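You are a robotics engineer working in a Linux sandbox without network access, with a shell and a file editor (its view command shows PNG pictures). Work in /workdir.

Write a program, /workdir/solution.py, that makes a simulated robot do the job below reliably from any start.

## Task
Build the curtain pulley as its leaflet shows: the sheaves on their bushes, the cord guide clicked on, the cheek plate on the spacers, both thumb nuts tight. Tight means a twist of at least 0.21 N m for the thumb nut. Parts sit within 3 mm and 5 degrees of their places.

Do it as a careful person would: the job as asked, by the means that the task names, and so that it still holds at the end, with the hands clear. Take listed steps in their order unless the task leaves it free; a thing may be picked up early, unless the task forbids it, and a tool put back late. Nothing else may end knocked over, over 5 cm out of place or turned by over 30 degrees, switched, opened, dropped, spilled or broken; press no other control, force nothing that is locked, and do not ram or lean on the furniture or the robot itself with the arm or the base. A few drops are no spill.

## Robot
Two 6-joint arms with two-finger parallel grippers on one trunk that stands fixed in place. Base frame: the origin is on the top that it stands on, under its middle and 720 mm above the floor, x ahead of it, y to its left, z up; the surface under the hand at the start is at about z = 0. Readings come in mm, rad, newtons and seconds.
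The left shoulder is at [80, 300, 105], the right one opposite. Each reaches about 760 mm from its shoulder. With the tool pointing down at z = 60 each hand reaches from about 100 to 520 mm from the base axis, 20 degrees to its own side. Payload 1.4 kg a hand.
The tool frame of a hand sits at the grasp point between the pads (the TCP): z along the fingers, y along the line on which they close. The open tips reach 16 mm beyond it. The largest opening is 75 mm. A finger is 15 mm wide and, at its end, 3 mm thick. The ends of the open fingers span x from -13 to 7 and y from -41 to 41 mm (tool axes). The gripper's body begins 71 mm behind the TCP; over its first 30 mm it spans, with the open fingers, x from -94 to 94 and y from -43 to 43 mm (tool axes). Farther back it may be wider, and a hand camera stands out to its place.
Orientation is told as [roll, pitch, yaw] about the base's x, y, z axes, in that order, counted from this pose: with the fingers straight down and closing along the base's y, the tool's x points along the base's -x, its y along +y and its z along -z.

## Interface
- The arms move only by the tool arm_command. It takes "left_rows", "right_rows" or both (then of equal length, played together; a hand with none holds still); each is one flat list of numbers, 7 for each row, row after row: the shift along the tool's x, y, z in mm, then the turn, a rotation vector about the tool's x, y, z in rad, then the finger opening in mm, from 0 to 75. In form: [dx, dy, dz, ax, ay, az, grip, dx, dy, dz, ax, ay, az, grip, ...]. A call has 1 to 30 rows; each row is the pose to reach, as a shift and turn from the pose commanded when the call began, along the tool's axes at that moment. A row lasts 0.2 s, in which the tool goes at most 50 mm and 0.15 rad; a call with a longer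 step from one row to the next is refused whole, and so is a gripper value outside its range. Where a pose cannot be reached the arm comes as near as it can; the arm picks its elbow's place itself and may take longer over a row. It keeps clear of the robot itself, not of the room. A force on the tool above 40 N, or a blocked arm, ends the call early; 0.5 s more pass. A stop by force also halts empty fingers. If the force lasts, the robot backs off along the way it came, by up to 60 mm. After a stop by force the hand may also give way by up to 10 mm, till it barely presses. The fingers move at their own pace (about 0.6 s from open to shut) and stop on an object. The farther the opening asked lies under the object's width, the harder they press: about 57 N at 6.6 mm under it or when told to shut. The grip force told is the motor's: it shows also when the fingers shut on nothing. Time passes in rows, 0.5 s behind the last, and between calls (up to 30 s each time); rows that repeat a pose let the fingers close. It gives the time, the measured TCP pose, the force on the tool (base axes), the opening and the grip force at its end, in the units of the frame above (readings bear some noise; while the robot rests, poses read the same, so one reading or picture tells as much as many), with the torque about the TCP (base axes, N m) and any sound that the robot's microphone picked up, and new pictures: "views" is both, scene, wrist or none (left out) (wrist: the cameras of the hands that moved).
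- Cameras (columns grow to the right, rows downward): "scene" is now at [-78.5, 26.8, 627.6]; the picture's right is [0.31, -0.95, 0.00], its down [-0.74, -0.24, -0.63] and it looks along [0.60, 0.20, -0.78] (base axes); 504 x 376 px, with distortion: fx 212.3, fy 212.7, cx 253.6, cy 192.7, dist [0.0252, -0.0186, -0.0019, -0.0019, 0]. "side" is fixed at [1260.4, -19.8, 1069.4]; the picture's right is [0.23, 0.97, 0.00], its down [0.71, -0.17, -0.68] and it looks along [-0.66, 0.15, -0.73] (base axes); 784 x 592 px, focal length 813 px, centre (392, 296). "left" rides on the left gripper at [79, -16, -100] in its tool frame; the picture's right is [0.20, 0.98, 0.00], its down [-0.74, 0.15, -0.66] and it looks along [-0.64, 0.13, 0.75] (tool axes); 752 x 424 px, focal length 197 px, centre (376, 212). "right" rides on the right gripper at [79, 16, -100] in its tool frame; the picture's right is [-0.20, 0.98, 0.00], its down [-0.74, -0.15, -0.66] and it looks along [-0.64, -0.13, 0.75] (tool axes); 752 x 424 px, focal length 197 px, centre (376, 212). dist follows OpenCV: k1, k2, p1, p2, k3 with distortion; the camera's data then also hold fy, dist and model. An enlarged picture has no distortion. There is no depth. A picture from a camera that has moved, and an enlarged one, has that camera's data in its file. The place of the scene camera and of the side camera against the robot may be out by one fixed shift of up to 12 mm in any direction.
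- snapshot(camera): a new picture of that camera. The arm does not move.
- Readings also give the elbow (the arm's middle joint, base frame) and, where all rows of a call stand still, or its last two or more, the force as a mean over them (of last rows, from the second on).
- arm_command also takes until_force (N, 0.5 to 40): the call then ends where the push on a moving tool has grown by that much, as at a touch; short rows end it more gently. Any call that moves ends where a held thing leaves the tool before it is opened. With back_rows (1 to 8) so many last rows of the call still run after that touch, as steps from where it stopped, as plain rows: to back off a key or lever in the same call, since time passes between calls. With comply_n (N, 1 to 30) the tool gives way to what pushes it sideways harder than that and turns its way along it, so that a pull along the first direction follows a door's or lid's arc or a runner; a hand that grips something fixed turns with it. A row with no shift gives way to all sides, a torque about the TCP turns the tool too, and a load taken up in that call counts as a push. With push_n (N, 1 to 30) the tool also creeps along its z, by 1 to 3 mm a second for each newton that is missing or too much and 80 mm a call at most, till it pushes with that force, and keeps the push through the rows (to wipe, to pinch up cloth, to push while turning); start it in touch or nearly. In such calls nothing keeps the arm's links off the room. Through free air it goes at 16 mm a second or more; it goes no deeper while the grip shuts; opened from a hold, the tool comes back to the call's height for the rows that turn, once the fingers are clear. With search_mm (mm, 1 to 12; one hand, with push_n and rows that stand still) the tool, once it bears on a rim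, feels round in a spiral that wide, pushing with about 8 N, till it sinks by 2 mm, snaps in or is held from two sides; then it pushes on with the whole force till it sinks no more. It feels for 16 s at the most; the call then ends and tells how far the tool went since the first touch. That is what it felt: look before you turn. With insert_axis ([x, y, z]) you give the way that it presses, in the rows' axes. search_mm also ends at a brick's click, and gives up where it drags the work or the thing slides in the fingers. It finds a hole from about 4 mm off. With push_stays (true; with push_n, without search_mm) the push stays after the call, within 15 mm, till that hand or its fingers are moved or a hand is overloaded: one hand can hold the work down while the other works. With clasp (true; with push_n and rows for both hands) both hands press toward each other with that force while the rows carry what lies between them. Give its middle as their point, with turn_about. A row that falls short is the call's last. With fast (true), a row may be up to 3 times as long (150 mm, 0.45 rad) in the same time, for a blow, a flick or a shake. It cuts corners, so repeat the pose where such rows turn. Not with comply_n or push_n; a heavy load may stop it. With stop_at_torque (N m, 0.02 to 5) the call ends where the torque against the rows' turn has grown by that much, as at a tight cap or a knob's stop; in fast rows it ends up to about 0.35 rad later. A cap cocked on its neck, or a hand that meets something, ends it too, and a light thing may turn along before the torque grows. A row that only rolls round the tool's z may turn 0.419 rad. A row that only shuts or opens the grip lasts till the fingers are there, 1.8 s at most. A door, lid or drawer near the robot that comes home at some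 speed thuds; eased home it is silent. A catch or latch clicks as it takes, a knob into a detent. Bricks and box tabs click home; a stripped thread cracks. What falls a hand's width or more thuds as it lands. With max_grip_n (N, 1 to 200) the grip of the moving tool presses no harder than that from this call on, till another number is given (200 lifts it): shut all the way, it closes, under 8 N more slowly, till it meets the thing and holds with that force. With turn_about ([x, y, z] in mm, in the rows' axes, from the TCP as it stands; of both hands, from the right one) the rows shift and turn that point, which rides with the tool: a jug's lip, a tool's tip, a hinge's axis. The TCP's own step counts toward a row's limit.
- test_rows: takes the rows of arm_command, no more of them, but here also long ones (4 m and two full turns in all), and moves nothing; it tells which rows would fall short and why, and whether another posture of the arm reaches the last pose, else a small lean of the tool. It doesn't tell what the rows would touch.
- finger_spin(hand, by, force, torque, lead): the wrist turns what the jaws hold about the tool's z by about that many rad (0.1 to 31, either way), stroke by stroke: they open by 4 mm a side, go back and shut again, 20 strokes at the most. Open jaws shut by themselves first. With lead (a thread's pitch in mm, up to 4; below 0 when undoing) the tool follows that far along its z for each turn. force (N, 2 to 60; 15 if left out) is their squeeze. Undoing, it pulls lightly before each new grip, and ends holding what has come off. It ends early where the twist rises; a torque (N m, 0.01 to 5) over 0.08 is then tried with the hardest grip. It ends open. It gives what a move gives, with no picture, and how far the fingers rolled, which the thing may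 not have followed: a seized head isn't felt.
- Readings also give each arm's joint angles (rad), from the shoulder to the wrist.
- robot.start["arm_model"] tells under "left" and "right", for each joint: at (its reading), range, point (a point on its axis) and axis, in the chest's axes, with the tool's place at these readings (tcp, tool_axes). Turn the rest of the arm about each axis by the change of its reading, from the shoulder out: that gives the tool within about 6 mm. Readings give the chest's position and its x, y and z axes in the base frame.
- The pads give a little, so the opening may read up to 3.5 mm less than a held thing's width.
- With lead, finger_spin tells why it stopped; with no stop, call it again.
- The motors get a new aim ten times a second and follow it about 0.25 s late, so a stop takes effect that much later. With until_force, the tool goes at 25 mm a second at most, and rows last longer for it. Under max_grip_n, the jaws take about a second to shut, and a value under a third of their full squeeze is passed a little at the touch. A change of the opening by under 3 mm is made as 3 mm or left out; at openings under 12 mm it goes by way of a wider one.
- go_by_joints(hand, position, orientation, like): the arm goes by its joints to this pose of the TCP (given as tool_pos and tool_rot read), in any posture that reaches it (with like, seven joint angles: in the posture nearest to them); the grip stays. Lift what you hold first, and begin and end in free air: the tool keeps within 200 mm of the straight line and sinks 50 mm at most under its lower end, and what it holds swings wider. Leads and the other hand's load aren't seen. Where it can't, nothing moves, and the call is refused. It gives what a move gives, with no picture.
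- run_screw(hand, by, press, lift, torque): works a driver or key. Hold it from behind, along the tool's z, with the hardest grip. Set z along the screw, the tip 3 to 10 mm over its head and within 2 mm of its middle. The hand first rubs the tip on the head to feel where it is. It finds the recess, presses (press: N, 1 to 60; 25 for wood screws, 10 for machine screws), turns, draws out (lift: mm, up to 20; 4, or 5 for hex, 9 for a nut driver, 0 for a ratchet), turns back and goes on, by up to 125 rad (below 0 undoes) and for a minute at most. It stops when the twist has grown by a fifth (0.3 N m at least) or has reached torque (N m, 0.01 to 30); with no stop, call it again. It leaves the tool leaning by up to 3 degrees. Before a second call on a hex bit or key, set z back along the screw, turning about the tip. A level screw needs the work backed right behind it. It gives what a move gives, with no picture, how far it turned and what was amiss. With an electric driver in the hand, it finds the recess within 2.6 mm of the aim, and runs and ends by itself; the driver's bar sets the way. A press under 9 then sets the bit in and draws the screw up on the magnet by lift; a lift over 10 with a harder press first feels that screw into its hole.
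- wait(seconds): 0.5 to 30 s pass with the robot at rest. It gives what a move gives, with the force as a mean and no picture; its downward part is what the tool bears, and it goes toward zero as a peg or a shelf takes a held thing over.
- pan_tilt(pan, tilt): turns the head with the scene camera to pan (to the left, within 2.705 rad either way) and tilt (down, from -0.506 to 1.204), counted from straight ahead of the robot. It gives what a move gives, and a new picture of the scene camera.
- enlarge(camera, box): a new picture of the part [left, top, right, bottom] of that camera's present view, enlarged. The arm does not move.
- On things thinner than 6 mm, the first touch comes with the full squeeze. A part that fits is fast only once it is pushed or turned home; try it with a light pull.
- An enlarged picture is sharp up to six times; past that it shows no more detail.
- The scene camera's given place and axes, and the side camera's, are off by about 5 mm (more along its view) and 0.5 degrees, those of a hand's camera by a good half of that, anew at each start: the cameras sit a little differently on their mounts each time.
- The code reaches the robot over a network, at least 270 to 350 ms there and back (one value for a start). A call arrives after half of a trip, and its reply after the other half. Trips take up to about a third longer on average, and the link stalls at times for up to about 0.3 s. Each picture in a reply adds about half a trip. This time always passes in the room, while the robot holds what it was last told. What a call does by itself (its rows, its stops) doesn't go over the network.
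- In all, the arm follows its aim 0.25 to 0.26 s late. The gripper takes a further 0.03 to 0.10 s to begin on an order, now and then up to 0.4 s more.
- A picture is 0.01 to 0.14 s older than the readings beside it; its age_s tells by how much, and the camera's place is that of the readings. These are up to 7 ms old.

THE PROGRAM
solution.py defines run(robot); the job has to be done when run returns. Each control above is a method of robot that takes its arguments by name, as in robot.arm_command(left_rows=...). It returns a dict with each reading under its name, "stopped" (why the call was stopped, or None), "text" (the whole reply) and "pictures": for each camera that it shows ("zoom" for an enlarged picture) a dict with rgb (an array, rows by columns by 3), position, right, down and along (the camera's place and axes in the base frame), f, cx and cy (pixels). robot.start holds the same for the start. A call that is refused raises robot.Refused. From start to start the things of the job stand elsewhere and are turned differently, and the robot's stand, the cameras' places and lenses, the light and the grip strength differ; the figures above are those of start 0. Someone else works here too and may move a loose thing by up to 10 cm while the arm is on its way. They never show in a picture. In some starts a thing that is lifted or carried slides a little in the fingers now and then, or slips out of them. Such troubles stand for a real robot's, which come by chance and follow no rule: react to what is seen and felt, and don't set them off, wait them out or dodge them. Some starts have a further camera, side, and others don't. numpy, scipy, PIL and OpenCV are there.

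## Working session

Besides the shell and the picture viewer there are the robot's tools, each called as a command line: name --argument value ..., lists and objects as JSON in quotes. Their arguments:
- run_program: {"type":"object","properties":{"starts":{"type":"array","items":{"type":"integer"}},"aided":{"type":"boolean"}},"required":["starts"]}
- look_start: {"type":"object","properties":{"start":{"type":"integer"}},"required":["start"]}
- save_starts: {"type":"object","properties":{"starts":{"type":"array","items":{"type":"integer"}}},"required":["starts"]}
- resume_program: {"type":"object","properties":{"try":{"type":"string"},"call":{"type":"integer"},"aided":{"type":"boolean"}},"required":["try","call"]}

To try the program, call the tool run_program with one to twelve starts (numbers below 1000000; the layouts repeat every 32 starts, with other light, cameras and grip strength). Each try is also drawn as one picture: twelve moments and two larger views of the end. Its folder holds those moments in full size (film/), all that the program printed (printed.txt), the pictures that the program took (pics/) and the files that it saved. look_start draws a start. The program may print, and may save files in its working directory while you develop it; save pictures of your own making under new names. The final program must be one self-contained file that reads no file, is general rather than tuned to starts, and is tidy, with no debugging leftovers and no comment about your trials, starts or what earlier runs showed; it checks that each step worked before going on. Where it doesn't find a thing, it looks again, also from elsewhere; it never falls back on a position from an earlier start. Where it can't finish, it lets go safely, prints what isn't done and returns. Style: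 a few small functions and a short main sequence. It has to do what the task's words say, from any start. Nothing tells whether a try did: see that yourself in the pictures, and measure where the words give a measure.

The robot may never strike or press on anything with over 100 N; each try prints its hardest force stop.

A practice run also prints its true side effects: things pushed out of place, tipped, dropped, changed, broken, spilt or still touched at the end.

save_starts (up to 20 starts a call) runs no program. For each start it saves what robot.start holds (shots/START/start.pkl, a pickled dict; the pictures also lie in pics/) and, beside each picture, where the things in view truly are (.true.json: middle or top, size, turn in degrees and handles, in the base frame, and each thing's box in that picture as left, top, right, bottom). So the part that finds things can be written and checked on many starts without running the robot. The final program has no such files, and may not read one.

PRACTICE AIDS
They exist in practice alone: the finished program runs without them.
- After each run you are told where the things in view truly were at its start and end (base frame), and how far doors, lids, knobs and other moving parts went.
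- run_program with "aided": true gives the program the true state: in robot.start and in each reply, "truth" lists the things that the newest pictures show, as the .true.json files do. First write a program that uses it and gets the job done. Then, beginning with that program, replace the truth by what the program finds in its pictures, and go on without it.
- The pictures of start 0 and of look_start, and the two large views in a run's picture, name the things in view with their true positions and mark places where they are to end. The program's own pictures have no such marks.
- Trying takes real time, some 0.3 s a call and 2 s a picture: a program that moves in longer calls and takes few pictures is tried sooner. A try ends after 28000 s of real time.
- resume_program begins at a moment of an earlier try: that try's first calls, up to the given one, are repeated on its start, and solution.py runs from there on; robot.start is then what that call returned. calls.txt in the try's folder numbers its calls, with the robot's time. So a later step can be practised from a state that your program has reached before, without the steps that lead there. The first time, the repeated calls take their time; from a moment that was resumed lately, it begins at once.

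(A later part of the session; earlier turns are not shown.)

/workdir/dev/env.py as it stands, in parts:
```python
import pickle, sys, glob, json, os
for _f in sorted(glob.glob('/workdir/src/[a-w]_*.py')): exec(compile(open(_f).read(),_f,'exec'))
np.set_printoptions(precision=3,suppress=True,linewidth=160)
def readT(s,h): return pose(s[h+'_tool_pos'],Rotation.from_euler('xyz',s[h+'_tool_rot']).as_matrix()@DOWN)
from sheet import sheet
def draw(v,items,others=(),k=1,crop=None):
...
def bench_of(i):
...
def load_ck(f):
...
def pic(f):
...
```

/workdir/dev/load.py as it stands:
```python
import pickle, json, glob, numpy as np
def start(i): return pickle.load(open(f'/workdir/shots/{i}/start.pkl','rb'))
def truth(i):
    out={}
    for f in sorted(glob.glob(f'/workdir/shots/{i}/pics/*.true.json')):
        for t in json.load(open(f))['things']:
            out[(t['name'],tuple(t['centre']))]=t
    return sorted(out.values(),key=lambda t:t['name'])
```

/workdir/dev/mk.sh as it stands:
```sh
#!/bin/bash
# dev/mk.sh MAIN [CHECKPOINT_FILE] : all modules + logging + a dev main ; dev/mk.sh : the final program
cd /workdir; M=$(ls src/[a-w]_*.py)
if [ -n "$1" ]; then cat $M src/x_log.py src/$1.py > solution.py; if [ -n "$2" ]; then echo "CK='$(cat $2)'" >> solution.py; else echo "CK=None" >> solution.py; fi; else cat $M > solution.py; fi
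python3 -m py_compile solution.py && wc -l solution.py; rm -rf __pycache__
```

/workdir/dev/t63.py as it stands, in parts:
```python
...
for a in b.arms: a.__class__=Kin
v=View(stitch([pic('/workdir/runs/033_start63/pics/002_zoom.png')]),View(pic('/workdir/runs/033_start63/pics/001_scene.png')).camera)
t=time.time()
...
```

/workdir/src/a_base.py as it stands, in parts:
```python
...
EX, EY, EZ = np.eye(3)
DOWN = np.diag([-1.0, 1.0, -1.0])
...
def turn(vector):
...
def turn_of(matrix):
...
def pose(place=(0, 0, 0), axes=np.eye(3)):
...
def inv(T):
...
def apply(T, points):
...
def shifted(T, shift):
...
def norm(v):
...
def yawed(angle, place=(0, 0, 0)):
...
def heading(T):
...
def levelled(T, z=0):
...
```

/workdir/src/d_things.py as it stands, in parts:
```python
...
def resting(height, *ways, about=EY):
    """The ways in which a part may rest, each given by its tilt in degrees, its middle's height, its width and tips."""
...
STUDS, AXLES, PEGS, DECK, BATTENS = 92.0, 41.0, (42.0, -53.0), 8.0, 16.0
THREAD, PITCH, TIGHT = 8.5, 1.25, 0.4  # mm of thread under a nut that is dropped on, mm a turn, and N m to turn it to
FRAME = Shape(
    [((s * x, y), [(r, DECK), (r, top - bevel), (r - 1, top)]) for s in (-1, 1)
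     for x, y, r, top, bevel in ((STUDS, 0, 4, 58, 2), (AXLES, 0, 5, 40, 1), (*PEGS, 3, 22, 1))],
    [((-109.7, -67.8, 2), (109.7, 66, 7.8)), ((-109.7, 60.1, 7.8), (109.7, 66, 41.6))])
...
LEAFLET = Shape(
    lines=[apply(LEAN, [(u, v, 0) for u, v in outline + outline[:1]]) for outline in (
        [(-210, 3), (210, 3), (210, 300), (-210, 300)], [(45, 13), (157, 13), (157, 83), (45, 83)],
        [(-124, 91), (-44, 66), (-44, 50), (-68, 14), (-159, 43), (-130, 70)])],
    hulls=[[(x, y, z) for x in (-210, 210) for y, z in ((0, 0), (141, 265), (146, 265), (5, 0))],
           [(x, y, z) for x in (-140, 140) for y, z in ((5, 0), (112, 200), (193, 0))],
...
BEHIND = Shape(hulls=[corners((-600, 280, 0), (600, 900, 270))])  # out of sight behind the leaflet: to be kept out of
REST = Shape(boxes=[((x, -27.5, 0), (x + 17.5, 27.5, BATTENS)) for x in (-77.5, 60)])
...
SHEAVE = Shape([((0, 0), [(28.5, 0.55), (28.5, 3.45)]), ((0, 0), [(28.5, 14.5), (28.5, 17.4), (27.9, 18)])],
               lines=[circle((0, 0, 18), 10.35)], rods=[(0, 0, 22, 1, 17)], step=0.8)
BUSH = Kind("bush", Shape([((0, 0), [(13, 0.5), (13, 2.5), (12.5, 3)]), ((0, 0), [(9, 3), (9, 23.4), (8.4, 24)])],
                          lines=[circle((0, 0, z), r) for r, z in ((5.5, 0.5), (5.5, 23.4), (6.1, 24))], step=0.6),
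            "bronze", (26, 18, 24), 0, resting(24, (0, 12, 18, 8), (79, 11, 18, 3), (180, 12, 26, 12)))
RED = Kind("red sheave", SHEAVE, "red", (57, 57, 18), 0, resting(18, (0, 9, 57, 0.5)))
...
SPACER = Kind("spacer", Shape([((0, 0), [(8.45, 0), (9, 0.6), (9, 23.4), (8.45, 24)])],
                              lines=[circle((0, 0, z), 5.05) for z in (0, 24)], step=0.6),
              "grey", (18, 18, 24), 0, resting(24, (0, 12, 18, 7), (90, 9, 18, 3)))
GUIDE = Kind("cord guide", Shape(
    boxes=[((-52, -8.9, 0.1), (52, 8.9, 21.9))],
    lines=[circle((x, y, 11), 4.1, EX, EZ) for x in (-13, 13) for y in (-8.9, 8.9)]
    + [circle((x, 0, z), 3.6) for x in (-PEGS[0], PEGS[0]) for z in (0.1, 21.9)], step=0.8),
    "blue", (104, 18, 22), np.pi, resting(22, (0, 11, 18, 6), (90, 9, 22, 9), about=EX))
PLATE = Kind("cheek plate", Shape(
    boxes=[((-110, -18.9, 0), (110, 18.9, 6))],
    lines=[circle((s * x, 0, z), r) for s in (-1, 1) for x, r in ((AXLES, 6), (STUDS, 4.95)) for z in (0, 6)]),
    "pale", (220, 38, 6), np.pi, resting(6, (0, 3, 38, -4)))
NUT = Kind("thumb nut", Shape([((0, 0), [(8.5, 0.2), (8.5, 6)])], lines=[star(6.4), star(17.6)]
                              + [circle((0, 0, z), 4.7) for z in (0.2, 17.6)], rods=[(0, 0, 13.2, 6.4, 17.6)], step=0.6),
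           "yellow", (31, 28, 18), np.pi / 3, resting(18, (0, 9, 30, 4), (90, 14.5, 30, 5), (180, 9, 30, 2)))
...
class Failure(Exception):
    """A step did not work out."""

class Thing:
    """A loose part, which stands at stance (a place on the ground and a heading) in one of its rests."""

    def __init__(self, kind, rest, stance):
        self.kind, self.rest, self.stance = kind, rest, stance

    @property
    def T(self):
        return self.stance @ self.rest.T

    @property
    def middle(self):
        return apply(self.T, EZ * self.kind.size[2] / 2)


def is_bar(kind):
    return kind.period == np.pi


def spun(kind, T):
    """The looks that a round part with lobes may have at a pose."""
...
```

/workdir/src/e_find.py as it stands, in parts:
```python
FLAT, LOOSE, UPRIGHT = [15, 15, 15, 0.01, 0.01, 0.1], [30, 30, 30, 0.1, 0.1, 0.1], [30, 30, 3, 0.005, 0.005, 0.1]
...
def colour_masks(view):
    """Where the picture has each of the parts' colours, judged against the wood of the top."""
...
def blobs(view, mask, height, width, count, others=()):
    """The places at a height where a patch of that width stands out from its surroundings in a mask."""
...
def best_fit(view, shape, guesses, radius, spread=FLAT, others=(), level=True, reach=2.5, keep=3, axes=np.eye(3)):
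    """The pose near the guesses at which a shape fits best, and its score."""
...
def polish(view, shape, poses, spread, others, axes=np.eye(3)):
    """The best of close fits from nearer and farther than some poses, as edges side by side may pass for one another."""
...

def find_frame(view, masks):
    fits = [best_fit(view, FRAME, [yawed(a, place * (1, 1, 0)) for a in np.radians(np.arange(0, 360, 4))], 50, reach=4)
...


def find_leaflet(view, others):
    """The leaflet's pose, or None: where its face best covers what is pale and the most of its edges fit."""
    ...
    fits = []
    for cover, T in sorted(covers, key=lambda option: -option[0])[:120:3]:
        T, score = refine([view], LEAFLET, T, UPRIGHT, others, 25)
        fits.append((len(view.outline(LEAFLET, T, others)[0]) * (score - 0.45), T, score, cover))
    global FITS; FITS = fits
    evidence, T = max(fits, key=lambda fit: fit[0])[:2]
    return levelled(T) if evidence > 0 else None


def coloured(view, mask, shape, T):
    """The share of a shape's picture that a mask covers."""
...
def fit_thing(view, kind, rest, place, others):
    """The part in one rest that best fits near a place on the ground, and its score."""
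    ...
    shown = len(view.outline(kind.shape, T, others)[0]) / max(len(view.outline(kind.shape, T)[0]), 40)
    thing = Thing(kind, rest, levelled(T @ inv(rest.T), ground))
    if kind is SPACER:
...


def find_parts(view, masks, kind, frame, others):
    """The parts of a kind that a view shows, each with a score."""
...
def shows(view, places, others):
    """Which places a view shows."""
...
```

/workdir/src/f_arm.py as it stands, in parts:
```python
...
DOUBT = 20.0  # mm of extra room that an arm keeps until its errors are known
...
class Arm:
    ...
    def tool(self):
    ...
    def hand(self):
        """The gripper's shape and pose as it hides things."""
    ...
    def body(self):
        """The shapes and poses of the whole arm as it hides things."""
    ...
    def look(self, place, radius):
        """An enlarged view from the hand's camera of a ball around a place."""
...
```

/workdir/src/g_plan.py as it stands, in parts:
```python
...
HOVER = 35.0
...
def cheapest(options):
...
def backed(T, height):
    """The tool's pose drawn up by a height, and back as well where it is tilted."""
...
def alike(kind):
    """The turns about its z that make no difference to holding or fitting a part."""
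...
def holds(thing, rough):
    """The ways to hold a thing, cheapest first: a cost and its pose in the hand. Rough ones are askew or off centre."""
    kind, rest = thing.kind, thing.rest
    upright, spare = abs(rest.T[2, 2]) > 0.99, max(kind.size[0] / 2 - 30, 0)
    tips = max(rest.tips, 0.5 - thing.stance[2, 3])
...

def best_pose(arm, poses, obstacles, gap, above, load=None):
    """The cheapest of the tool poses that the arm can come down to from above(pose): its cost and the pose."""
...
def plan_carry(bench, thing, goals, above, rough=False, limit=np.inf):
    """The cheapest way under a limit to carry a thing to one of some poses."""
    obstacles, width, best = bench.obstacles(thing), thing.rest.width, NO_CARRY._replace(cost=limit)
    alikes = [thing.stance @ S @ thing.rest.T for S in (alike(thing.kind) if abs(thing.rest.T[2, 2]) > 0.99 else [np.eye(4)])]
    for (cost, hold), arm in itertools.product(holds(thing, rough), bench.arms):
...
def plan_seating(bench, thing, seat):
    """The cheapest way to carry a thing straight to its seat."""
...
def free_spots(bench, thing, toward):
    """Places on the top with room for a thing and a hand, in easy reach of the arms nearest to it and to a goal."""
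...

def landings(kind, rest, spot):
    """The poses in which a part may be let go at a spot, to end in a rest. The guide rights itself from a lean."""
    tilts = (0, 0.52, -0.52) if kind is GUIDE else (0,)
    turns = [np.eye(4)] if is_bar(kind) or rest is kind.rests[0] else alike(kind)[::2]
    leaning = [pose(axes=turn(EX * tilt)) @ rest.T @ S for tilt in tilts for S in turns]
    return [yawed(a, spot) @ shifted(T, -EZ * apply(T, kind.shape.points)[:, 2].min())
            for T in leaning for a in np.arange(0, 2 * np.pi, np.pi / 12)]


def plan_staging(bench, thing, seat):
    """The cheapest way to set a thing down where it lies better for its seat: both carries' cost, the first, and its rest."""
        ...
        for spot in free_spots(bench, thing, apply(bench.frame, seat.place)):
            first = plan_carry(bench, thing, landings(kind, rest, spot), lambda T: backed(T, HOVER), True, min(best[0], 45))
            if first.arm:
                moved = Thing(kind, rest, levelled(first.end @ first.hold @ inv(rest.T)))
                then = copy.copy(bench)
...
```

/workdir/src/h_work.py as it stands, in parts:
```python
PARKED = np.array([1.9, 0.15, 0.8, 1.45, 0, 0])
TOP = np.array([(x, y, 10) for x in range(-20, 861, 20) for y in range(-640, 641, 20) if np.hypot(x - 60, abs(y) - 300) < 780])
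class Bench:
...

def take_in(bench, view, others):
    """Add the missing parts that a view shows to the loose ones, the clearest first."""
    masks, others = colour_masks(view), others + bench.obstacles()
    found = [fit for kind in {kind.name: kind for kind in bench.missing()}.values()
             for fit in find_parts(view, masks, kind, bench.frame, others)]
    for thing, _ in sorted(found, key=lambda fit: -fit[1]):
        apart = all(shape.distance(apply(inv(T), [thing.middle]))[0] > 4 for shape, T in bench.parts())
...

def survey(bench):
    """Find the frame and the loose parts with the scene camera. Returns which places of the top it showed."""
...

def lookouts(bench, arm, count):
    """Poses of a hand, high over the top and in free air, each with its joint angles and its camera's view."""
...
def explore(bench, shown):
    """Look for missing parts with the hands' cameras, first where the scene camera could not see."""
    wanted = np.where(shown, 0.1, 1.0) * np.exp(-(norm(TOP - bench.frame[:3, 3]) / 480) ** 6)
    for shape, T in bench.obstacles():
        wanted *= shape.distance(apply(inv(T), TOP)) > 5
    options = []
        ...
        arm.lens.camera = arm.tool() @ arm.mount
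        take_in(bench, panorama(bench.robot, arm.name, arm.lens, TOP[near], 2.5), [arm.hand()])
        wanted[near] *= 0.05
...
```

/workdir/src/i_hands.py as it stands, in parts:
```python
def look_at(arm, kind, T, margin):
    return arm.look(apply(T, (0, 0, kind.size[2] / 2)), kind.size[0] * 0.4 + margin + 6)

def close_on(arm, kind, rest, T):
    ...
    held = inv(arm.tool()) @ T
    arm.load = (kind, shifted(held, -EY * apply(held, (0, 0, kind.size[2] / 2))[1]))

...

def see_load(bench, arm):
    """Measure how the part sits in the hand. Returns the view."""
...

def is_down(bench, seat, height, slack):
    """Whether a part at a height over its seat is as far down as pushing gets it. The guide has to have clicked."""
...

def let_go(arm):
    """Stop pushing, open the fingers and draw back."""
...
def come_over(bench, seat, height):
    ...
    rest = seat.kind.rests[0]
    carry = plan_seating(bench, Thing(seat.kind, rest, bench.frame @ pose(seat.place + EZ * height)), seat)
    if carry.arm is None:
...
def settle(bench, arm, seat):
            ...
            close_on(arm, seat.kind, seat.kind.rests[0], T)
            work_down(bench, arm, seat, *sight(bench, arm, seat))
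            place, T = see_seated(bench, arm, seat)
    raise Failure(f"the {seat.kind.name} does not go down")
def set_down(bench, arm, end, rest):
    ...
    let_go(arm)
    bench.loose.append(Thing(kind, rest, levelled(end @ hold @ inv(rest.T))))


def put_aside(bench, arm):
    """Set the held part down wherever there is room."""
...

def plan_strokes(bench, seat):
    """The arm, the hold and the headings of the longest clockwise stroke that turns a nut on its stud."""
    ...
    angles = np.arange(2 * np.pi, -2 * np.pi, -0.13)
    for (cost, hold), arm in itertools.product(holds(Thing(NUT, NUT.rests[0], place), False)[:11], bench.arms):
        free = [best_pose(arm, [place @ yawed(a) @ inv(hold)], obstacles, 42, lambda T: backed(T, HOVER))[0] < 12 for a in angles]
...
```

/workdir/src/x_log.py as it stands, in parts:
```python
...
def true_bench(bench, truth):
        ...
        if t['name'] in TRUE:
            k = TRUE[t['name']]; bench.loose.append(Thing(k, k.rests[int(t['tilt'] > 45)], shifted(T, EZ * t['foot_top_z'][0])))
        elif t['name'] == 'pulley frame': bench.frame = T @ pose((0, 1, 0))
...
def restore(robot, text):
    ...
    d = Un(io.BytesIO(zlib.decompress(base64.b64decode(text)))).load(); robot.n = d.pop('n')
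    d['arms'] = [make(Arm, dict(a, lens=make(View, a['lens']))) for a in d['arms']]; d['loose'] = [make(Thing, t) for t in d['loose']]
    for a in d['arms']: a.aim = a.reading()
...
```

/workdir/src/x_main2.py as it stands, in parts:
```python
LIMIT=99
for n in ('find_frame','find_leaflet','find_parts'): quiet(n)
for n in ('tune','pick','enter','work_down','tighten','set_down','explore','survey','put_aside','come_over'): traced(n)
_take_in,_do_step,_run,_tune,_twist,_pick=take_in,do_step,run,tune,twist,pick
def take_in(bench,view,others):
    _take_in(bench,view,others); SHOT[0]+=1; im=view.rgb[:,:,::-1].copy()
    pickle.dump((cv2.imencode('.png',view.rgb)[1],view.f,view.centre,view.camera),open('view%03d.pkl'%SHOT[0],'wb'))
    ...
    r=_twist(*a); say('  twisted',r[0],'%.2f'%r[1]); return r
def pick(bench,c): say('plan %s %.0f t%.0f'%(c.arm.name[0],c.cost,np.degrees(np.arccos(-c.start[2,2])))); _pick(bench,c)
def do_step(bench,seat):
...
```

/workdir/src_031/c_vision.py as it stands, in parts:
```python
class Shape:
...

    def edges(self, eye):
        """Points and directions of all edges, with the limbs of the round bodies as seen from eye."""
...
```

View /workdir/dev/s.png

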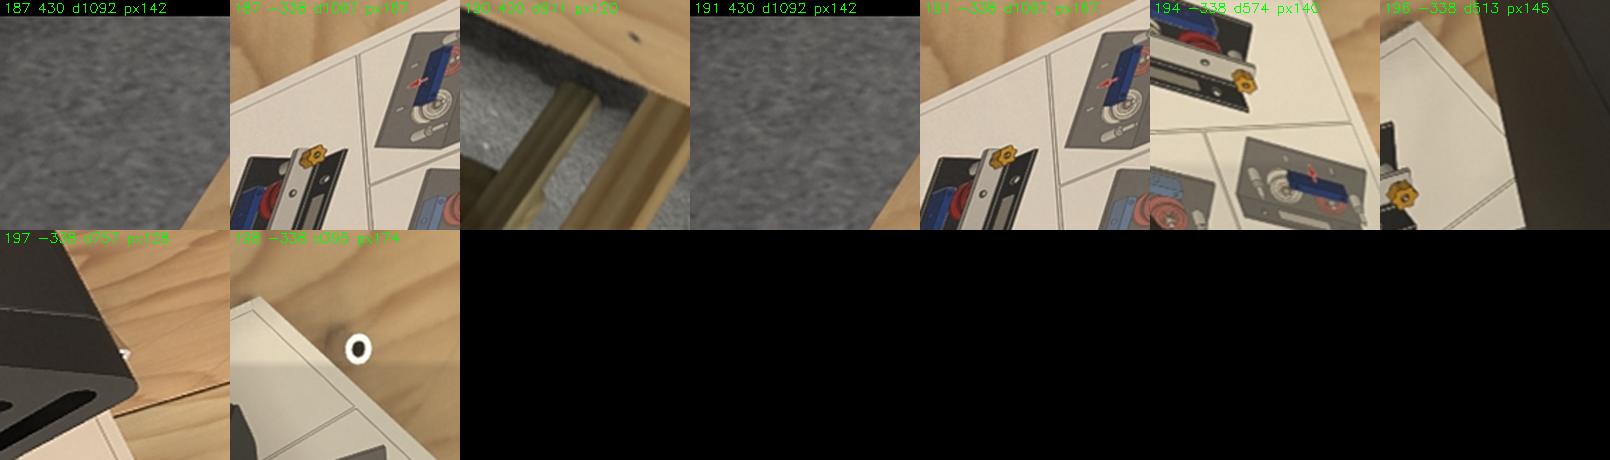

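```bash
cd /workdir && cp -r src src_033 && python3 - <<'EOF'
def sub(f,a,b,n=1):
    s=open(f).read(); assert s.count(a)>=1,(f,a); assert n!=1 or s.count(a)==1,(f,a,s.count(a)); open(f,'w').write(s.replace(a,b))
def cut(f,a,b,new):
    s=open(f).read(); i=s.index(a); j=s.index(b,i) if b else len(s); open(f,'w').write(s[:i]+new+s[j:])
C,D,E,G,H,I,W=['src/'+n+'.py' for n in 'c_vision d_things e_find g_plan h_work i_hands w_main'.split()]
# --- compound shapes
sub(C,'''    def edges(self, eye):''','''    def joined(self, other, place):
        """This shape with another one that is set at a place on it."""
        both, (x, y, z) = copy.copy(self), place
        both.points, both.ways = np.vstack([self.points, other.points + place]), np.vstack([self.ways, other.ways])
        both.sides = np.vstack([self.sides, other.sides + (x, y, z, 0)])
        both.rods = self.rods + [np.add(rod, (x, y, 0, z, z)) for rod in other.rods]
        both.hulls = self.hulls + [faces @ inv(pose(place)) for faces in other.hulls]
        return both

    def edges(self, eye):''')
# --- things
sub(D,'resting(22, (0, 11, 18, 6), (90, 9, 22, 9), about=EX)','resting(22, (0, 11, 18, 10), (90, 9, 22, 9), about=EX)')
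cut(D,'class Thing:','def is_bar','''class Thing:
    """A loose part in one of its rests, at the place and heading of a pose. Its stance is the ground under it."""

    def __init__(self, kind, rest, T, ground=0):
        self.kind, self.rest, self.upright = kind, rest, abs(rest.T[2, 2]) > 0.99
        angle = np.subtract(*(np.arctan2(U[1, 0 if self.upright else 2], U[0, 0 if self.upright else 2]) for U in (T, rest.T)))
        self.stance = yawed(angle, (*middle_of(kind, T)[:2], ground))
        self.T = self.stance @ rest.T
        self.middle = middle_of(kind, self.T)


def middle_of(kind, T):
    return apply(T, EZ * kind.size[2] / 2)


''')
# --- finding
cut(E,'def find_frame','def find_leaflet','''def find_frame(view, shape, last):
    """The pose of the frame, whose shape includes what is on it: near where it last was, or else at a dark patch."""
    for place in [last[:3, 3] for _ in range(last is not None)] + list(blobs(view, colour_masks(view)["dark"], DECK, 130, 4)):
        guesses = [yawed(a, place * (1, 1, 0)) for a in np.radians(np.arange(0, 360, 4))]
        T, score = best_fit(view, shape, guesses, 50 if last is None else 110, reach=4)
        if score > 0.7:
            return T
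    return None


''')
sub(E,'''        fits.append((len(view.outline(LEAFLET, T, others)[0]) * (score - 0.45), T, score, cover))
    global FITS; FITS = fits
    evidence, T = max(fits, key=lambda fit: fit[0])[:2]
    return levelled(T) if evidence > 0 else None''','''        fits.append((len(view.outline(LEAFLET, T, others)[0]) * (score - 0.72), T))
    evidence, T = max(fits, key=lambda fit: fit[0])
    return levelled(T) if evidence > 15 else None''')
sub(E,'for cover, T in sorted(covers','for _, T in sorted(covers')
sub(E,'thing = Thing(kind, rest, levelled(T @ inv(rest.T), ground))','thing = Thing(kind, rest, T, ground)')
# --- planning
sub(G,'''    upright, spare = abs(rest.T[2, 2]) > 0.99, max''','''    upright, spare = thing.upright, max''')
sub(G,'''(alike(thing.kind) if abs(thing.rest.T[2, 2]) > 0.99 else [np.eye(4)])''','''(alike(thing.kind) if thing.upright else [np.eye(4)])''')
sub(G,'''    turns = [np.eye(4)] if is_bar(kind) or rest is kind.rests[0] else alike(kind)[::2]
''','''    turns = [np.eye(4)] if rest is kind.rests[0] else alike(kind)[::1 if is_bar(kind) else 2]
''')
sub(G,'''    return [yawed(a, spot) @ shifted(T, -EZ * apply(T, kind.shape.points)[:, 2].min())
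            for T in leaning for a in np.arange(0, 2 * np.pi, np.pi / 12)]''','''    grounded = [shifted(T, -EZ * apply(T, kind.shape.points)[:, 2].min()) for T in leaning]
    return [yawed(a, spot) @ T for T in grounded for a in np.arange(0, 2 * np.pi, np.pi / 12)]''')
sub(G,'moved = Thing(kind, rest, levelled(first.end @ first.hold @ inv(rest.T)))','moved = Thing(kind, rest, first.end @ first.hold)')
# --- bench
sub(H,'''    masks, others = colour_masks(view), others + bench.obstacles()
''','''    masks, others = colour_masks(view), others + [(shape, T) for shape, T in bench.obstacles() if shape is not REST]
''')
sub(H,'def take_in(bench, view, others):\n    """Add the missing parts that a view shows to the loose ones, the clearest first."""','def take_in(bench, view, others, farthest=np.inf):\n    """Add the missing parts that a view shows to the loose ones, the clearest first."""')
sub(H,'''for fit in find_parts(view, masks, kind, bench.frame, others)]''','''for fit in find_parts(view, masks, kind, bench.frame, others)
             if norm(fit[0].middle - view.camera[:3, 3]) < farthest]''')
cut(H,'def survey','def lookouts','''def place_leaflet(bench, view, others):
    """Measure the leaflet's pose in a close view, or else find it anew."""
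    T, score = refine([view], LEAFLET, bench.fixtures[LEAFLET], UPRIGHT, others, 20)
    if score < 0.75:
        T = find_leaflet(scene_view(bench, 0, TOP[:1], 1), others)
    if T is not None:
        bench.fixtures[LEAFLET] = bench.fixtures[BEHIND] = levelled(T)


def survey(bench):
    """Find the frame and the loose parts with the scene camera. Returns which places of the top it showed."""
    built = functools.reduce(lambda shape, seat: shape.joined(seat.kind.shape, seat.place), bench.seated, FRAME)
    for pan in (0, 0.4, -0.4):
        view = scene_view(bench, pan, TOP, 5)
        frame = find_frame(view, built, bench.frame)
        if frame is not None:
            break
    else:
        raise Failure("the frame is not to be seen")
    view.camera = shifted(view.camera, -EZ * frame[2, 3])
    if bench.frame is not None and norm(frame[:2, 3] - bench.frame[:2, 3]) > 10:
        for arm in bench.arms:
            arm.errors, arm.doubt = np.zeros(18), DOUBT
    bench.frame, bodies = levelled(frame), [link for arm in bench.arms for link in arm.body()]
    place_leaflet(bench, view, bodies)
    known, bench.loose = bench.loose, []
    hiding = bodies + [(shape, T) for shape, T in bench.obstacles() if shape is not REST]
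    take_in(bench, view, bodies)
    for thing in known:
        if thing.kind in bench.missing() and not shows(view, np.array([thing.middle]), hiding)[0]:
            bench.loose.append(thing)
    return shows(view, TOP, hiding)


''')
sub(H,'''    for shape, T in bench.obstacles():
        wanted *= shape''','''    for place in bench.misses[-1:]:
        wanted *= 1 + 20 * (norm(TOP - place) < 130)
    for shape, T in bench.obstacles():
        wanted *= shape''')
sub(H,'TOP[near], 2.5), [arm.hand()])','TOP[near], 2.5), [arm.hand()], 500)')
sub(H,'first where the scene camera could not see.','first near a missed one and out of the scene camera\'s sight.')
# --- hands
sub(I,'arm.look(apply(T, (0, 0, kind.size[2] / 2)), kind','arm.look(middle_of(kind, T), kind')
sub(I,'apply(held, (0, 0, kind.size[2] / 2))[1]','middle_of(kind, held)[1]')
cut(I,'def pick(','def see_load','''def see_thing(bench, arm, thing, guess):
    """Measure the pose of a loose thing from close by."""
    kind, middle = thing.kind, middle_of(thing.kind, guess)
    spread = [4, 4, 4, 0.008, 0.008, 0.1 if kind.period or not thing.upright else 0.001]
    angles = (0,) if thing.upright or is_bar(kind) else np.linspace(0, 2 * np.pi, 24, endpoint=False)
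    guesses = [G for a in angles for G in spun(kind, yawed(a, middle) @ shifted(guess, -middle))]
    view, others = look_at(arm, kind, guess, 14), [arm.hand()] + bench.obstacles(thing)
    T, _ = best_fit(view, kind.shape, guesses, 14, spread, others, level=False, keep=3 + len(angles) // 4)
    T, score = polish(view, kind.shape, [T], spread, others)
    if score < 0.62:
        bench.loose.remove(thing)
        bench.misses.append(thing.middle)
        raise Failure(f"the {kind.name} is not where it was")
    return T if is_bar(kind) else T @ yawed(heading(inv(T) @ guess)), T


def pick(bench, carry):
    """Look at a thing from close by, grip it and lift it. False if it lies too differently for the carry."""
    thing, arm, kind = carry.thing, carry.arm, carry.thing.kind
    arm.grip(thing.rest.width + 18)
    bench.travel(arm, backed(carry.start, HOVER))
    aligned, T = see_thing(bench, arm, thing, carry.start @ carry.hold)
    target = aligned @ inv(carry.hold)
    if norm(turn_of(inv(carry.start) @ target)) > 0.2:
        bench.loose[bench.loose.index(thing)] = Thing(kind, thing.rest, T, thing.stance[2, 3])
        return False
    for height, within in ((22, 1.5), (8, None), (0, 1.0)):
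        arm.move(backed(target, height), within)
    close_on(arm, kind, thing.rest, T)
    bench.loose.remove(thing)
    arm.move(backed(target, HOVER))
    return True


''')
cut(I,'def is_down','def let_go','''def has_clicked(bench):
    return any(sound in arm.heard for arm in bench.arms for sound in ("snap", "click"))


def is_down(bench, seat, height, slack):
    """Whether a part at a height over its seat is as far down as pushing gets it. The guide has to have clicked."""
    return height < slack + THREAD * (seat.kind is NUT) and (has_clicked(bench) or seat.kind is not GUIDE)


def turn_over(bench, arm):
    """Lift the guide off its pegs and lay it on its side, so that it is next stood on its other face."""
    arm.push(arm.tool(), pace=0.2)
    arm.move(shifted(arm.tool(), EZ * 45), pace=0.2)
    arm.load = (GUIDE, arm.load[1] @ pose(EZ * GUIDE.size[2], turn(EX * np.pi)))
    put_aside(bench, arm, GUIDE.rests[1:])


def work_down(bench, arm, seat, goal, height):
    """Slide the held part down its pins; where it sticks, rock it under a growing push. Returns whether it stays on.

    The guide looks the same either way up but clicks only one way: if the hardest push brings no click, it is taken off.
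    """
    depth, hold, forces = THREAD * (seat.kind is NUT), arm.load[1], [0, 2, 5, 8, 11, 14, 17, 21, 25, 29, 33]
    rocking = [(0, 0)] + [(0, 1), (-1, 1), (-1, 0), (0, -1), (1, -1), (1, 0)] * 2 + [(0, 0)]
    try:
        while forces:
            before, share = height, np.clip((height - depth) / 5, 0, 1)
            if forces[0]:
                arm.push(*[swayed(arm, goal, height - 3, 6 * share * side, 0.11 * share * tilt) for side, tilt in rocking],
                         force=forces[0], pace=0.5)
            if not forces[0] or (share == 1 and seat.kind.shape is not SHEAVE):
                arm.push(arm.tool(), swayed(arm, goal, depth - 3), pace=0.12, until_force=6)
            goal, height = sight(bench, arm, seat)
            if is_down(bench, seat, height, 1.0) or norm(turn_of(inv(hold) @ arm.load[1])[:2]) > 0.1:
                break
            if height > before - 2 or not forces[0]:
                forces.pop(0)
    except Failure:
        let_go(arm)
        raise
    if seat.kind is GUIDE and len(forces) < 3 and height < 3 and not has_clicked(bench):
        turn_over(bench, arm)
        return False
    let_go(arm)
    return True


''')
sub(I,'Thing(seat.kind, rest, bench.frame @ pose(seat.place + EZ * height)), seat)','Thing(seat.kind, rest, bench.frame @ pose(seat.place), seat.place[2] + height), seat)')
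sub(I,'''            work_down(bench, arm, seat, *sight(bench, arm, seat))
''','''            if not work_down(bench, arm, seat, *sight(bench, arm, seat)):
                return False
''')
sub(I,'bench.loose.append(Thing(kind, rest, levelled(end @ hold @ inv(rest.T))))','bench.loose.append(Thing(kind, rest, end @ hold))')
cut(I,'def put_aside','def plan_strokes','''def put_aside(bench, arm, rests=None):
    """Set the held part down wherever there is room, in the first of some rests that the hand can give it."""
    (kind, hold), near = arm.load, np.array([300, 150 * arm.side, 0])
    for rest in rests or kind.rests:
        spots = free_spots(bench, Thing(kind, rest, pose(near)), near)
        ends = [best_pose(arm, landings(kind, rest, spot) @ inv(hold), bench.obstacles(), rest.width + 10,
                          lambda T: backed(T, HOVER), arm.load) for spot in spots]
        _, end = cheapest((cost + k / 2, T) for k, (cost, T) in enumerate(ends))
        if end is not None:
            return set_down(bench, arm, end, rest)
    raise Failure(f"there is no room to put the {kind.name} down")


def fetch(bench, seat):
    """Pick up a part for a seat, setting it down elsewhere first where it lies badly. Returns the carry."""
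    for _ in range(6):
        things = [thing for thing in bench.loose if thing.kind is seat.kind]
        if not things:
            raise Failure(f"no {seat.kind.name} is to be found")
        direct = cheapest(plan_seating(bench, thing, seat) for thing in things)
        cost, first, rest = cheapest(plan_staging(bench, thing, seat) for thing in things) if direct.cost > 9 else (9, None, None)
        if cost + 2 < direct.cost:
            if pick(bench, first):
                set_down(bench, first.arm, first.end, rest)
        elif not direct.arm:
            bench.misses += [thing.middle for thing in things]
            break
        elif pick(bench, direct):
            return direct
    raise Failure(f"no hand can bring the {seat.kind.name} to its seat")


def put_on(bench, seat):
    """Fetch a part and put it on its pins. Returns the arm that did it."""
    for _ in range(3):
        carry = fetch(bench, seat)
        bench.travel(carry.arm, shifted(carry.end, EZ * (max(seat.entry + 14, 64) - seat.place[2])))
        if work_down(bench, carry.arm, seat, *enter(bench, carry.arm, seat)):
            return carry.arm
    raise Failure(f"the {seat.kind.name} does not click on")


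''')
sub(I,'holds(Thing(NUT, NUT.rests[0], place), False)','holds(Thing(NUT, NUT.rests[0], place, seat.place[2]), False)')
X='src/x_log.py'
sub(X,"Thing(k, k.rests[int(t['tilt'] > 45)], shifted(T, EZ * t['foot_top_z'][0]))","Thing(k, k.rests[int(t['tilt'] > 45)], T @ k.rests[int(t['tilt'] > 45)].T, t['foot_top_z'][0])")
sub(X,"d['loose'] = [make(Thing, t) for t in d['loose']]","d['loose'] = [Thing(t['kind'], t['rest'], t['stance'] @ t['rest'].T, t['stance'][2, 3]) for t in d['loose']]")
M='src/x_main2.py'
sub(M,'def take_in(bench,view,others):\n    _take_in(bench,view,others);','def take_in(bench,view,others,*a):\n    _take_in(bench,view,others,*a);')
sub(M,'; _pick(bench,c)','; return _pick(bench,c)')
sub(M,"'put_aside','come_over')","'put_aside','come_over','turn_over')")
sub(M,"for n in ('find_frame','find_leaflet','find_parts'): quiet(n)","for n in ('find_frame','find_leaflet','find_parts','place_leaflet'): quiet(n)")
EOF
grep -n "Thing(" src/[a-w]_*.py | cut -c1-170; dev/mk.sh x_main2
```

```text
src/e_find.py:125:    thing = Thing(kind, rest, T, ground)
src/g_plan.py:171:                moved = Thing(kind, rest, first.end @ first.hold)
src/i_hands.py:40:        bench.loose[bench.loose.index(thing)] = Thing(kind, thing.rest, T, thing.stance[2, 3])
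src/i_hands.py:205:    carry = plan_seating(bench, Thing(seat.kind, rest, bench.frame @ pose(seat.place), seat.place[2] + height), seat)
src/i_hands.py:247:    bench.loose.append(Thing(kind, rest, end @ hold))
src/i_hands.py:254:        spots = free_spots(bench, Thing(kind, rest, pose(near)), near)
src/i_hands.py:296:    for (cost, hold), arm in itertools.product(holds(Thing(NUT, NUT.rests[0], place, seat.place[2]), False)[:11], bench.arms):
1662 solution.py
```

```bash
cd /workdir && cat > dev/ed.py <<'EOF'
def sub(f,a,b,n=1):
    s=open(f).read(); assert s.count(a)>=1,(f,a); assert n!=1 or s.count(a)==1,(f,a,s.count(a)); open(f,'w').write(s.replace(a,b))
def cut(f,a,b,new):
    s=open(f).read(); i=s.index(a); j=s.index(b,i) if b else len(s); open(f,'w').write(s[:i]+new+s[j:])
A,B,C,D,E,F,G,H,I,W,X,M=['/workdir/src/'+n+'.py' for n in 'a_base b_kin c_vision d_things e_find f_arm g_plan h_work i_hands w_main x_log x_main2'.split()]
EOF
cd dev && python3 - <<'EOF'
from ed import *
cut(I,'def see_thing','def see_load','''def see_thing(bench, arm, thing, guess):
    """Measure the pose of a loose thing from close by. None if it is not as expected, but is seen round about."""
    kind, middle = thing.kind, middle_of(thing.kind, guess)
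    spread = [4, 4, 4, 0.008, 0.008, 0.1 if kind.period or not thing.upright else 0.001]
    angles = (0,) if thing.upright or is_bar(kind) else (0, 0.2, -0.2, 0.4, -0.4)
    guesses = [G for a in angles for G in spun(kind, yawed(a, middle) @ shifted(guess, -middle))]
    view, others = look_at(arm, kind, guess, 14), [arm.hand()] + bench.obstacles(thing)
    T, _ = best_fit(view, kind.shape, guesses, 14, spread, others, level=False)
    T, score = polish(view, kind.shape, [T], spread, others)
    if score > 0.62:
        return T
    bench.loose.remove(thing)
    bench.misses.append(thing.middle)
    take_in(bench, arm.look(middle, 120), [arm.hand()], 300)
    if kind in bench.missing():
        raise Failure(f"the {kind.name} is not where it was")
    return None


def pick(bench, carry):
    """Look at a thing from close by, grip it and lift it. False if it lies too differently for that carry."""
    thing, arm, kind, guess = carry.thing, carry.arm, carry.thing.kind, carry.start @ carry.hold
    arm.grip(thing.rest.width + 18)
    bench.travel(arm, backed(carry.start, HOVER))
    T = see_thing(bench, arm, thing, guess)
    if T is None:
        return False
    target = T @ yawed(0 if is_bar(kind) else heading(inv(T) @ guess)) @ inv(carry.hold)
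    if norm(turn_of(inv(carry.start) @ target)) > 0.2:
        bench.loose[bench.loose.index(thing)] = Thing(kind, thing.rest, T, thing.stance[2, 3])
        return False
    for height, within in ((22, 1.5), (8, None), (0, 1.0)):
        arm.move(backed(target, height), within)
    close_on(arm, kind, thing.rest, T)
    bench.loose.remove(thing)
    arm.move(backed(target, HOVER))
    return True


''')
EOF
cat > t_surv.py <<'EOF'
# replays the surveys of a run offline: t_surv.py RUN:CKNAME:INDEX ...
from env import *
import env, re, time, resource
from load import truth
class Replay:
    def __init__(s,d,k):
        fs=sorted(glob.glob(d+'/pics/*.png'),key=lambda f:int(f.split('/')[-1].split('_')[0])); sc=[i for i,f in enumerate(fs) if f.endswith('scene.png')][1:]
        s.fs=fs[sc[k]:]
    def pan_tilt(s,**k):
        while not s.fs[0].endswith('scene.png'): s.fs.pop(0)
        return dict(pictures=dict(scene=pic(s.fs.pop(0))))
    def enlarge(s,**k): return dict(pictures=dict(zoom=pic(s.fs.pop(0))))
for a in sys.argv[1:]:
    s,k=a.split(':'); d=glob.glob('/workdir/runs/03[3-9]_start'+s)[0]
    b=load_ck(sorted(glob.glob(d+'/ck_*'))[int(k.split(',')[0])]); b.robot=Replay(d,int(k.split(',')[1])); t=time.time()
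    for arm in b.arms:
        T=links(arm.side,PARKED*(arm.side,1,1,1,1,1))[-1]; arm.reply=dict(arm.reply,**{arm.name+'_tool_pos':T[:3,3],arm.name+'_tool_rot':Rotation.from_matrix(T[:3,:3]@DOWN).as_euler('xyz')})
    F0=b.frame; tb=bench_of(int(s)); bf=env.best_fit; sc=[]
    def spy(v,sh,*a,**k):
        r=bf(v,sh,*a,**k)
        if sh.radius>125: sc.append(round(r[1],2))
        return r
    env.best_fit=spy
    try: survey(b)
    except Failure as e: print(a,e,sc); continue
    finally: env.best_fit=bf
    L=inv(inv(tb.frame)@tb.fixtures[LEAFLET])@inv(b.frame)@b.fixtures[LEAFLET] if tb.frame is not None else np.eye(4)
    print(a,'n',len(b.seated),sc,'moved',(b.frame-F0)[:2,3].round(1),'leaf',L[:2,3].round(),'%.1f'%np.degrees(heading(L)),[(t.kind.name.split()[-1][:3],[r is t.rest for r in t.kind.rests].index(True),*map(int,t.middle)) for t in b.loose if t.kind in (BUSH,SPACER,PLATE)],'MISS',[k.name for k in b.missing()],'t%.0f'%(time.time()-t),'%.0fMB'%(resource.getrusage(0).ru_maxrss/1e3),flush=True)
EOF
ls ../runs/033_start34/ck*|head -2; python3 t_surv.py 32:-1,2 34:0,2 45:-1,2 37:-1,2 54:-1,2 35:4,2 35:-1,4 35:-1,5
```

```text
../runs/033_start34/ck_092_bush.txt
../runs/033_start34/ck_225_redsheave.txt
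32:-1,2 n 1 [0.96] moved [-0.  -0.1] leaf [ 1. -2.] 0.1 [('pla', 0, 676, 249, 19), ('spa', 0, 529, 97, 12), ('spa', 0, 239, 281, 12)] MISS ['bush'] t16 328MBTraceback (most recent call last):
  File "/workdir/dev/t_surv.py", line 24, in <module>
    try: survey(b)
         ~~~~~~^^^
  File "/workdir/src/h_work.py", line 107, in survey
    place_leaflet(bench, view, bodies)
    ~~~~~~~~~~~~~^^^^^^^^^^^^^^^^^^^^^
  File "/workdir/src/h_work.py", line 87, in place_leaflet
    T = find_leaflet(scene_view(bench, 0, TOP[:1], 1), others)
                     ~~~~~~~~~~^^^^^^^^^^^^^^^^^^^^^^
  File "/workdir/src/h_work.py", line 46, in scene_view
    lens = View(bench.robot.pan_tilt(pan=pan, tilt=1.0)["pictures"]["scene"])
                ~~~~~~~~~~~~~~~~~~~~^^^^^^^^^^^^^^^^^^^
  File "/workdir/dev/t_surv.py", line 10, in pan_tilt
    while not s.fs[0].endswith('scene.png'): s.fs.pop(0)
              ~~~~^^^
IndexError: list index out of range
```

```bash
cd /workdir/dev && cat > t_leaf4.py <<'EOF'
from t_ly import *
import env
for d in sorted(glob.glob('/workdir/runs/03[23]_start*')):
    if not os.path.exists(d+'/view001.pkl'): continue
    b=load_ck(sorted(glob.glob(d+'/ck_*'))[0]); v=view(d+'/view001.pkl'); tb=bench_of(int(d.split('start')[1]))
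    if tb.frame is None: continue
    out=d[-2:]
    for k in (1,2.5):
        w=View(dict(rgb=cv2.resize(v.rgb,None,fx=1/k,fy=1/k,interpolation=cv2.INTER_AREA),f=v.f/k,cx=(v.centre[0]+.5)/k,cy=(v.centre[1]+.5)/k,position=v.camera[:3,3],right=v.camera[:3,0],down=v.camera[:3,1],along=v.camera[:3,2]))
        T,s=refine([w],LEAFLET,b.fixtures[LEAFLET],UPRIGHT,[],20); L=inv(inv(tb.frame)@tb.fixtures[LEAFLET])@inv(b.frame)@T
        out+='  %.2f n%d %s %.1f'%(s,len(w.outline(LEAFLET,T)[0]),L[:3,3].round(),np.degrees(heading(L)))
    print(out)
b=load_ck(sorted(glob.glob('/workdir/runs/033_start32/ck_*'))[-1]); v=view('/workdir/runs/033_start32/view064.pkl'); place_leaflet(b,v,[])
m=colour_masks(v); oth=b.obstacles(); print(blobs(v,m['bronze'],18,18,6),blobs(v,m['bronze'],18,18,6,oth))
P=blobs(v,m['bronze'],18,18,12); P=P[np.argmin(norm(P-(430,-30,18)))]*(1,1,0); ims=[]
for r in BUSH.rests:
    th,s=fit_thing(v,BUSH,r,P,oth); print(th.middle,s,coloured(v,m['bronze'],BUSH.shape,th.T)); ims.append(draw(v.around(P,30),[(BUSH.shape,th.T)],k=4))
cv2.imwrite('s.png',np.hstack(ims))
EOF
python3 t_leaf4.py
```

```text
47  0.77 n242 [ 1. -1.  1.] 0.0  0.87 n241 [ 0. -1.  1.] 0.0
32  0.69 n236 [ 3. -3.  6.] -0.3  0.91 n235 [ 1. -1.  4.] -0.0
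34  0.72 n253 [ 1. -2.  5.] 0.2  0.97 n252 [ 1. -1.  4.] 0.3
35  0.44 n173 [-267.  114.    0.] -12.2  0.64 n170 [-267.  114.    0.] -12.1
37  0.84 n231 [-1.  0.  2.] -0.5  0.93 n231 [-1.  0.  2.] -0.4
45  0.62 n292 [ 0. -1.  2.] -0.0  0.86 n291 [ 1. -1.  3.] -0.1
48  0.76 n266 [ 1. -2.  5.] -0.3  0.91 n265 [ 1. -2.  5.] -0.3
54  0.63 n252 [ 2. -2.  3.] 0.4  0.89 n252 [ 1. -1.  3.] 0.5
58  0.62 n278 [ 1. -1.  2.] 0.6  0.88 n277 [ 1. -1.  3.] 0.5
61  0.74 n249 [ 1. -3.  6.] -0.5  0.93 n248 [-1. -1.  4.] -0.4
[[407.4 171.   18. ]
 [774.6 -59.4  18. ]
 [414.6 336.6  18. ]
 [430.8 -36.   18. ]
 [198.6  39.6  18. ]
 [526.2 -37.8  18. ]] [[430.8 -36.   18. ]]
[434.693 -36.387  12.   ] 0.6255429812240257 0.557190635451505
[436.656 -33.012  11.   ] 0.7280389114363116 0.6326129666011788
[422.853 -33.488  12.   ] 0.6163862337057642 0.4788273615635179
```

View /workdir/dev/s.png

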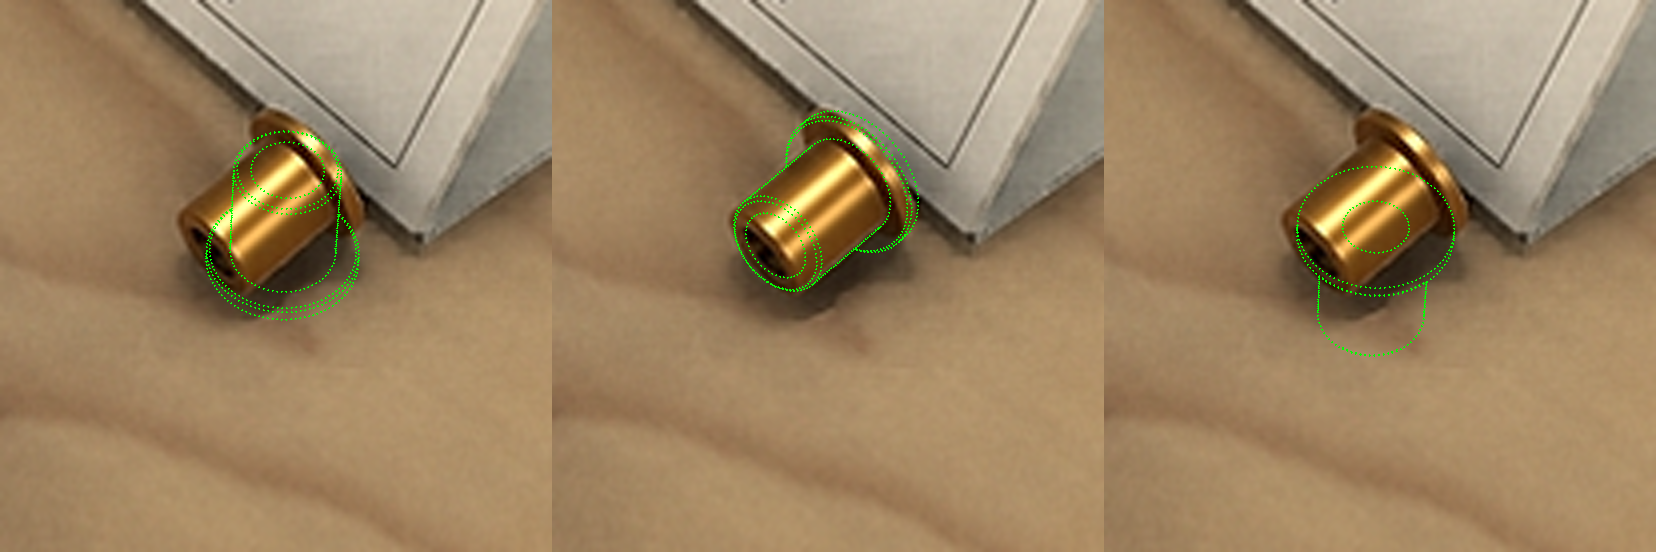

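```bash
cd /workdir/dev && python3 - <<'EOF'
from ed import *
sub(D,'(79, 11, 18, 3)','(101, 11, 18, 3)')
cut(H,'def place_leaflet','def survey','''def place_leaflet(bench, view, others):
    """Find the leaflet anew in a wide view, and measure its pose in a close one."""
    T = find_leaflet(scene_view(bench, 0, TOP[:1], 1), others)
    T, _ = refine([view], LEAFLET, bench.fixtures[LEAFLET] if T is None else T, UPRIGHT, others, 20)
    bench.fixtures[LEAFLET] = bench.fixtures[BEHIND] = levelled(T)


''')
cut(G,'def landings','def plan_staging','''def landings(kind, rest, spot, rolled):
    """The poses in which a part may be let go at a spot, to end in a rest. A part that is rolled over may be left leaning."""
    leans = [(EX * 0.52 if is_bar(kind) else EY * 0.35) * k for k in ((0, 1, -1) if rolled else (0,))]
    turns = (0,) if rest is kind.rests[0] else (0, np.pi)
    leaning = [pose(axes=turn(lean)) @ rest.T @ yawed(a) for lean in leans for a in turns]
    grounded = [shifted(T, -EZ * apply(T, kind.shape.points)[:, 2].min()) for T in leaning]
    return [yawed(a, spot) @ T for T in grounded for a in np.arange(0, 2 * np.pi, np.pi / 12)]


''')
sub(G,'''            first = plan_carry(bench, thing, landings(kind, rest, spot), lambda T: backed(T, HOVER), True, min(best[0], 45))
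''','''            goals = landings(kind, rest, spot, rest is not thing.rest)
            first = plan_carry(bench, thing, goals, lambda T: backed(T, HOVER), True, min(best[0], 45))
''')
sub(I,'landings(kind, rest, spot) @ inv(hold)','landings(kind, rest, spot, rests is not None) @ inv(hold)')
s=open('t_surv.py').read().replace("for a in sys.argv[1:]:","env.find_leaflet=lambda *a:None; _sv=scene_view; env.scene_view=lambda b,p,pl,t: _sv(b,p,pl,t) if t>1 else None\nfor a in sys.argv[1:]:"); open('t_surv.py','w').write(s)
EOF
(python3 t_surv.py 32:-1,2 34:0,2 45:-1,2 37:-1,2 > /tmp/a.txt 2>&1 & python3 t_surv.py 54:-1,2 58:-1,4 35:-1,4 35:-1,5 > /tmp/b.txt 2>&1; wait); cat /tmp/a.txt /tmp/b.txt
```

```text
32:-1,2 n 1 [0.96] moved [-0.  -0.1] leaf [ 1. -2.] 0.1 [('pla', 0, 676, 249, 19), ('bus', 1, 436, -32, 11), ('spa', 0, 529, 97, 12), ('spa', 0, 239, 281, 12)] MISS [] t17 328MB
34:0,2 n 1 [0.91] moved [0. 0.] leaf [ 1. -2.] 0.2 [('bus', 0, 264, -3, 12), ('pla', 0, 622, 231, 19), ('spa', 0, 361, 347, 12), ('spa', 0, 544, 279, 12)] MISS [] t17 328MB
45:-1,2 n 4 [0.87] moved [-0.2 -0.1] leaf [-0. -1.] 0.0 [('pla', 0, 515, 323, 19), ('spa', 0, 376, 50, 12), ('spa', 0, 360, 298, 12)] MISS [] t14 328MB
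37:-1,2 n 6 [0.8] moved [-0.1  0. ] leaf [-1.  0.] -0.6 [('pla', 0, 528, 204, 19)] MISS ['cord guide'] t11 341MB
54:-1,2 n 6 [0.76] moved [0.2 0.1] leaf [ 2. -1.] 0.4 [('pla', 0, 613, 349, 19)] MISS ['cord guide'] t7 348MB
58:-1,4 n 6 [0.79] moved [0.1 0.1] leaf [ 1. -1.] 0.6 [('pla', 0, 566, 267, 19)] MISS ['cord guide'] t6 360MB
35:-1,4 n 7 [0.65, 0.29, 0.29, 0.27, 0.65, 0.7, 0.21, 0.25, 0.69, 0.25, 0.82] moved [-1.1  0.1] leaf [-272.  111.] -12.9 [('pla', 0, 724, -58, 19)] MISS [] t39 360MB
35:-1,5 n 7 [0.7, 0.21, 0.25, 0.69, 0.25, 0.82] moved [-1.1  0.1] leaf [-272.  111.] -12.9 [('pla', 0, 724, -58, 19)] MISS [] t26 360MB
```

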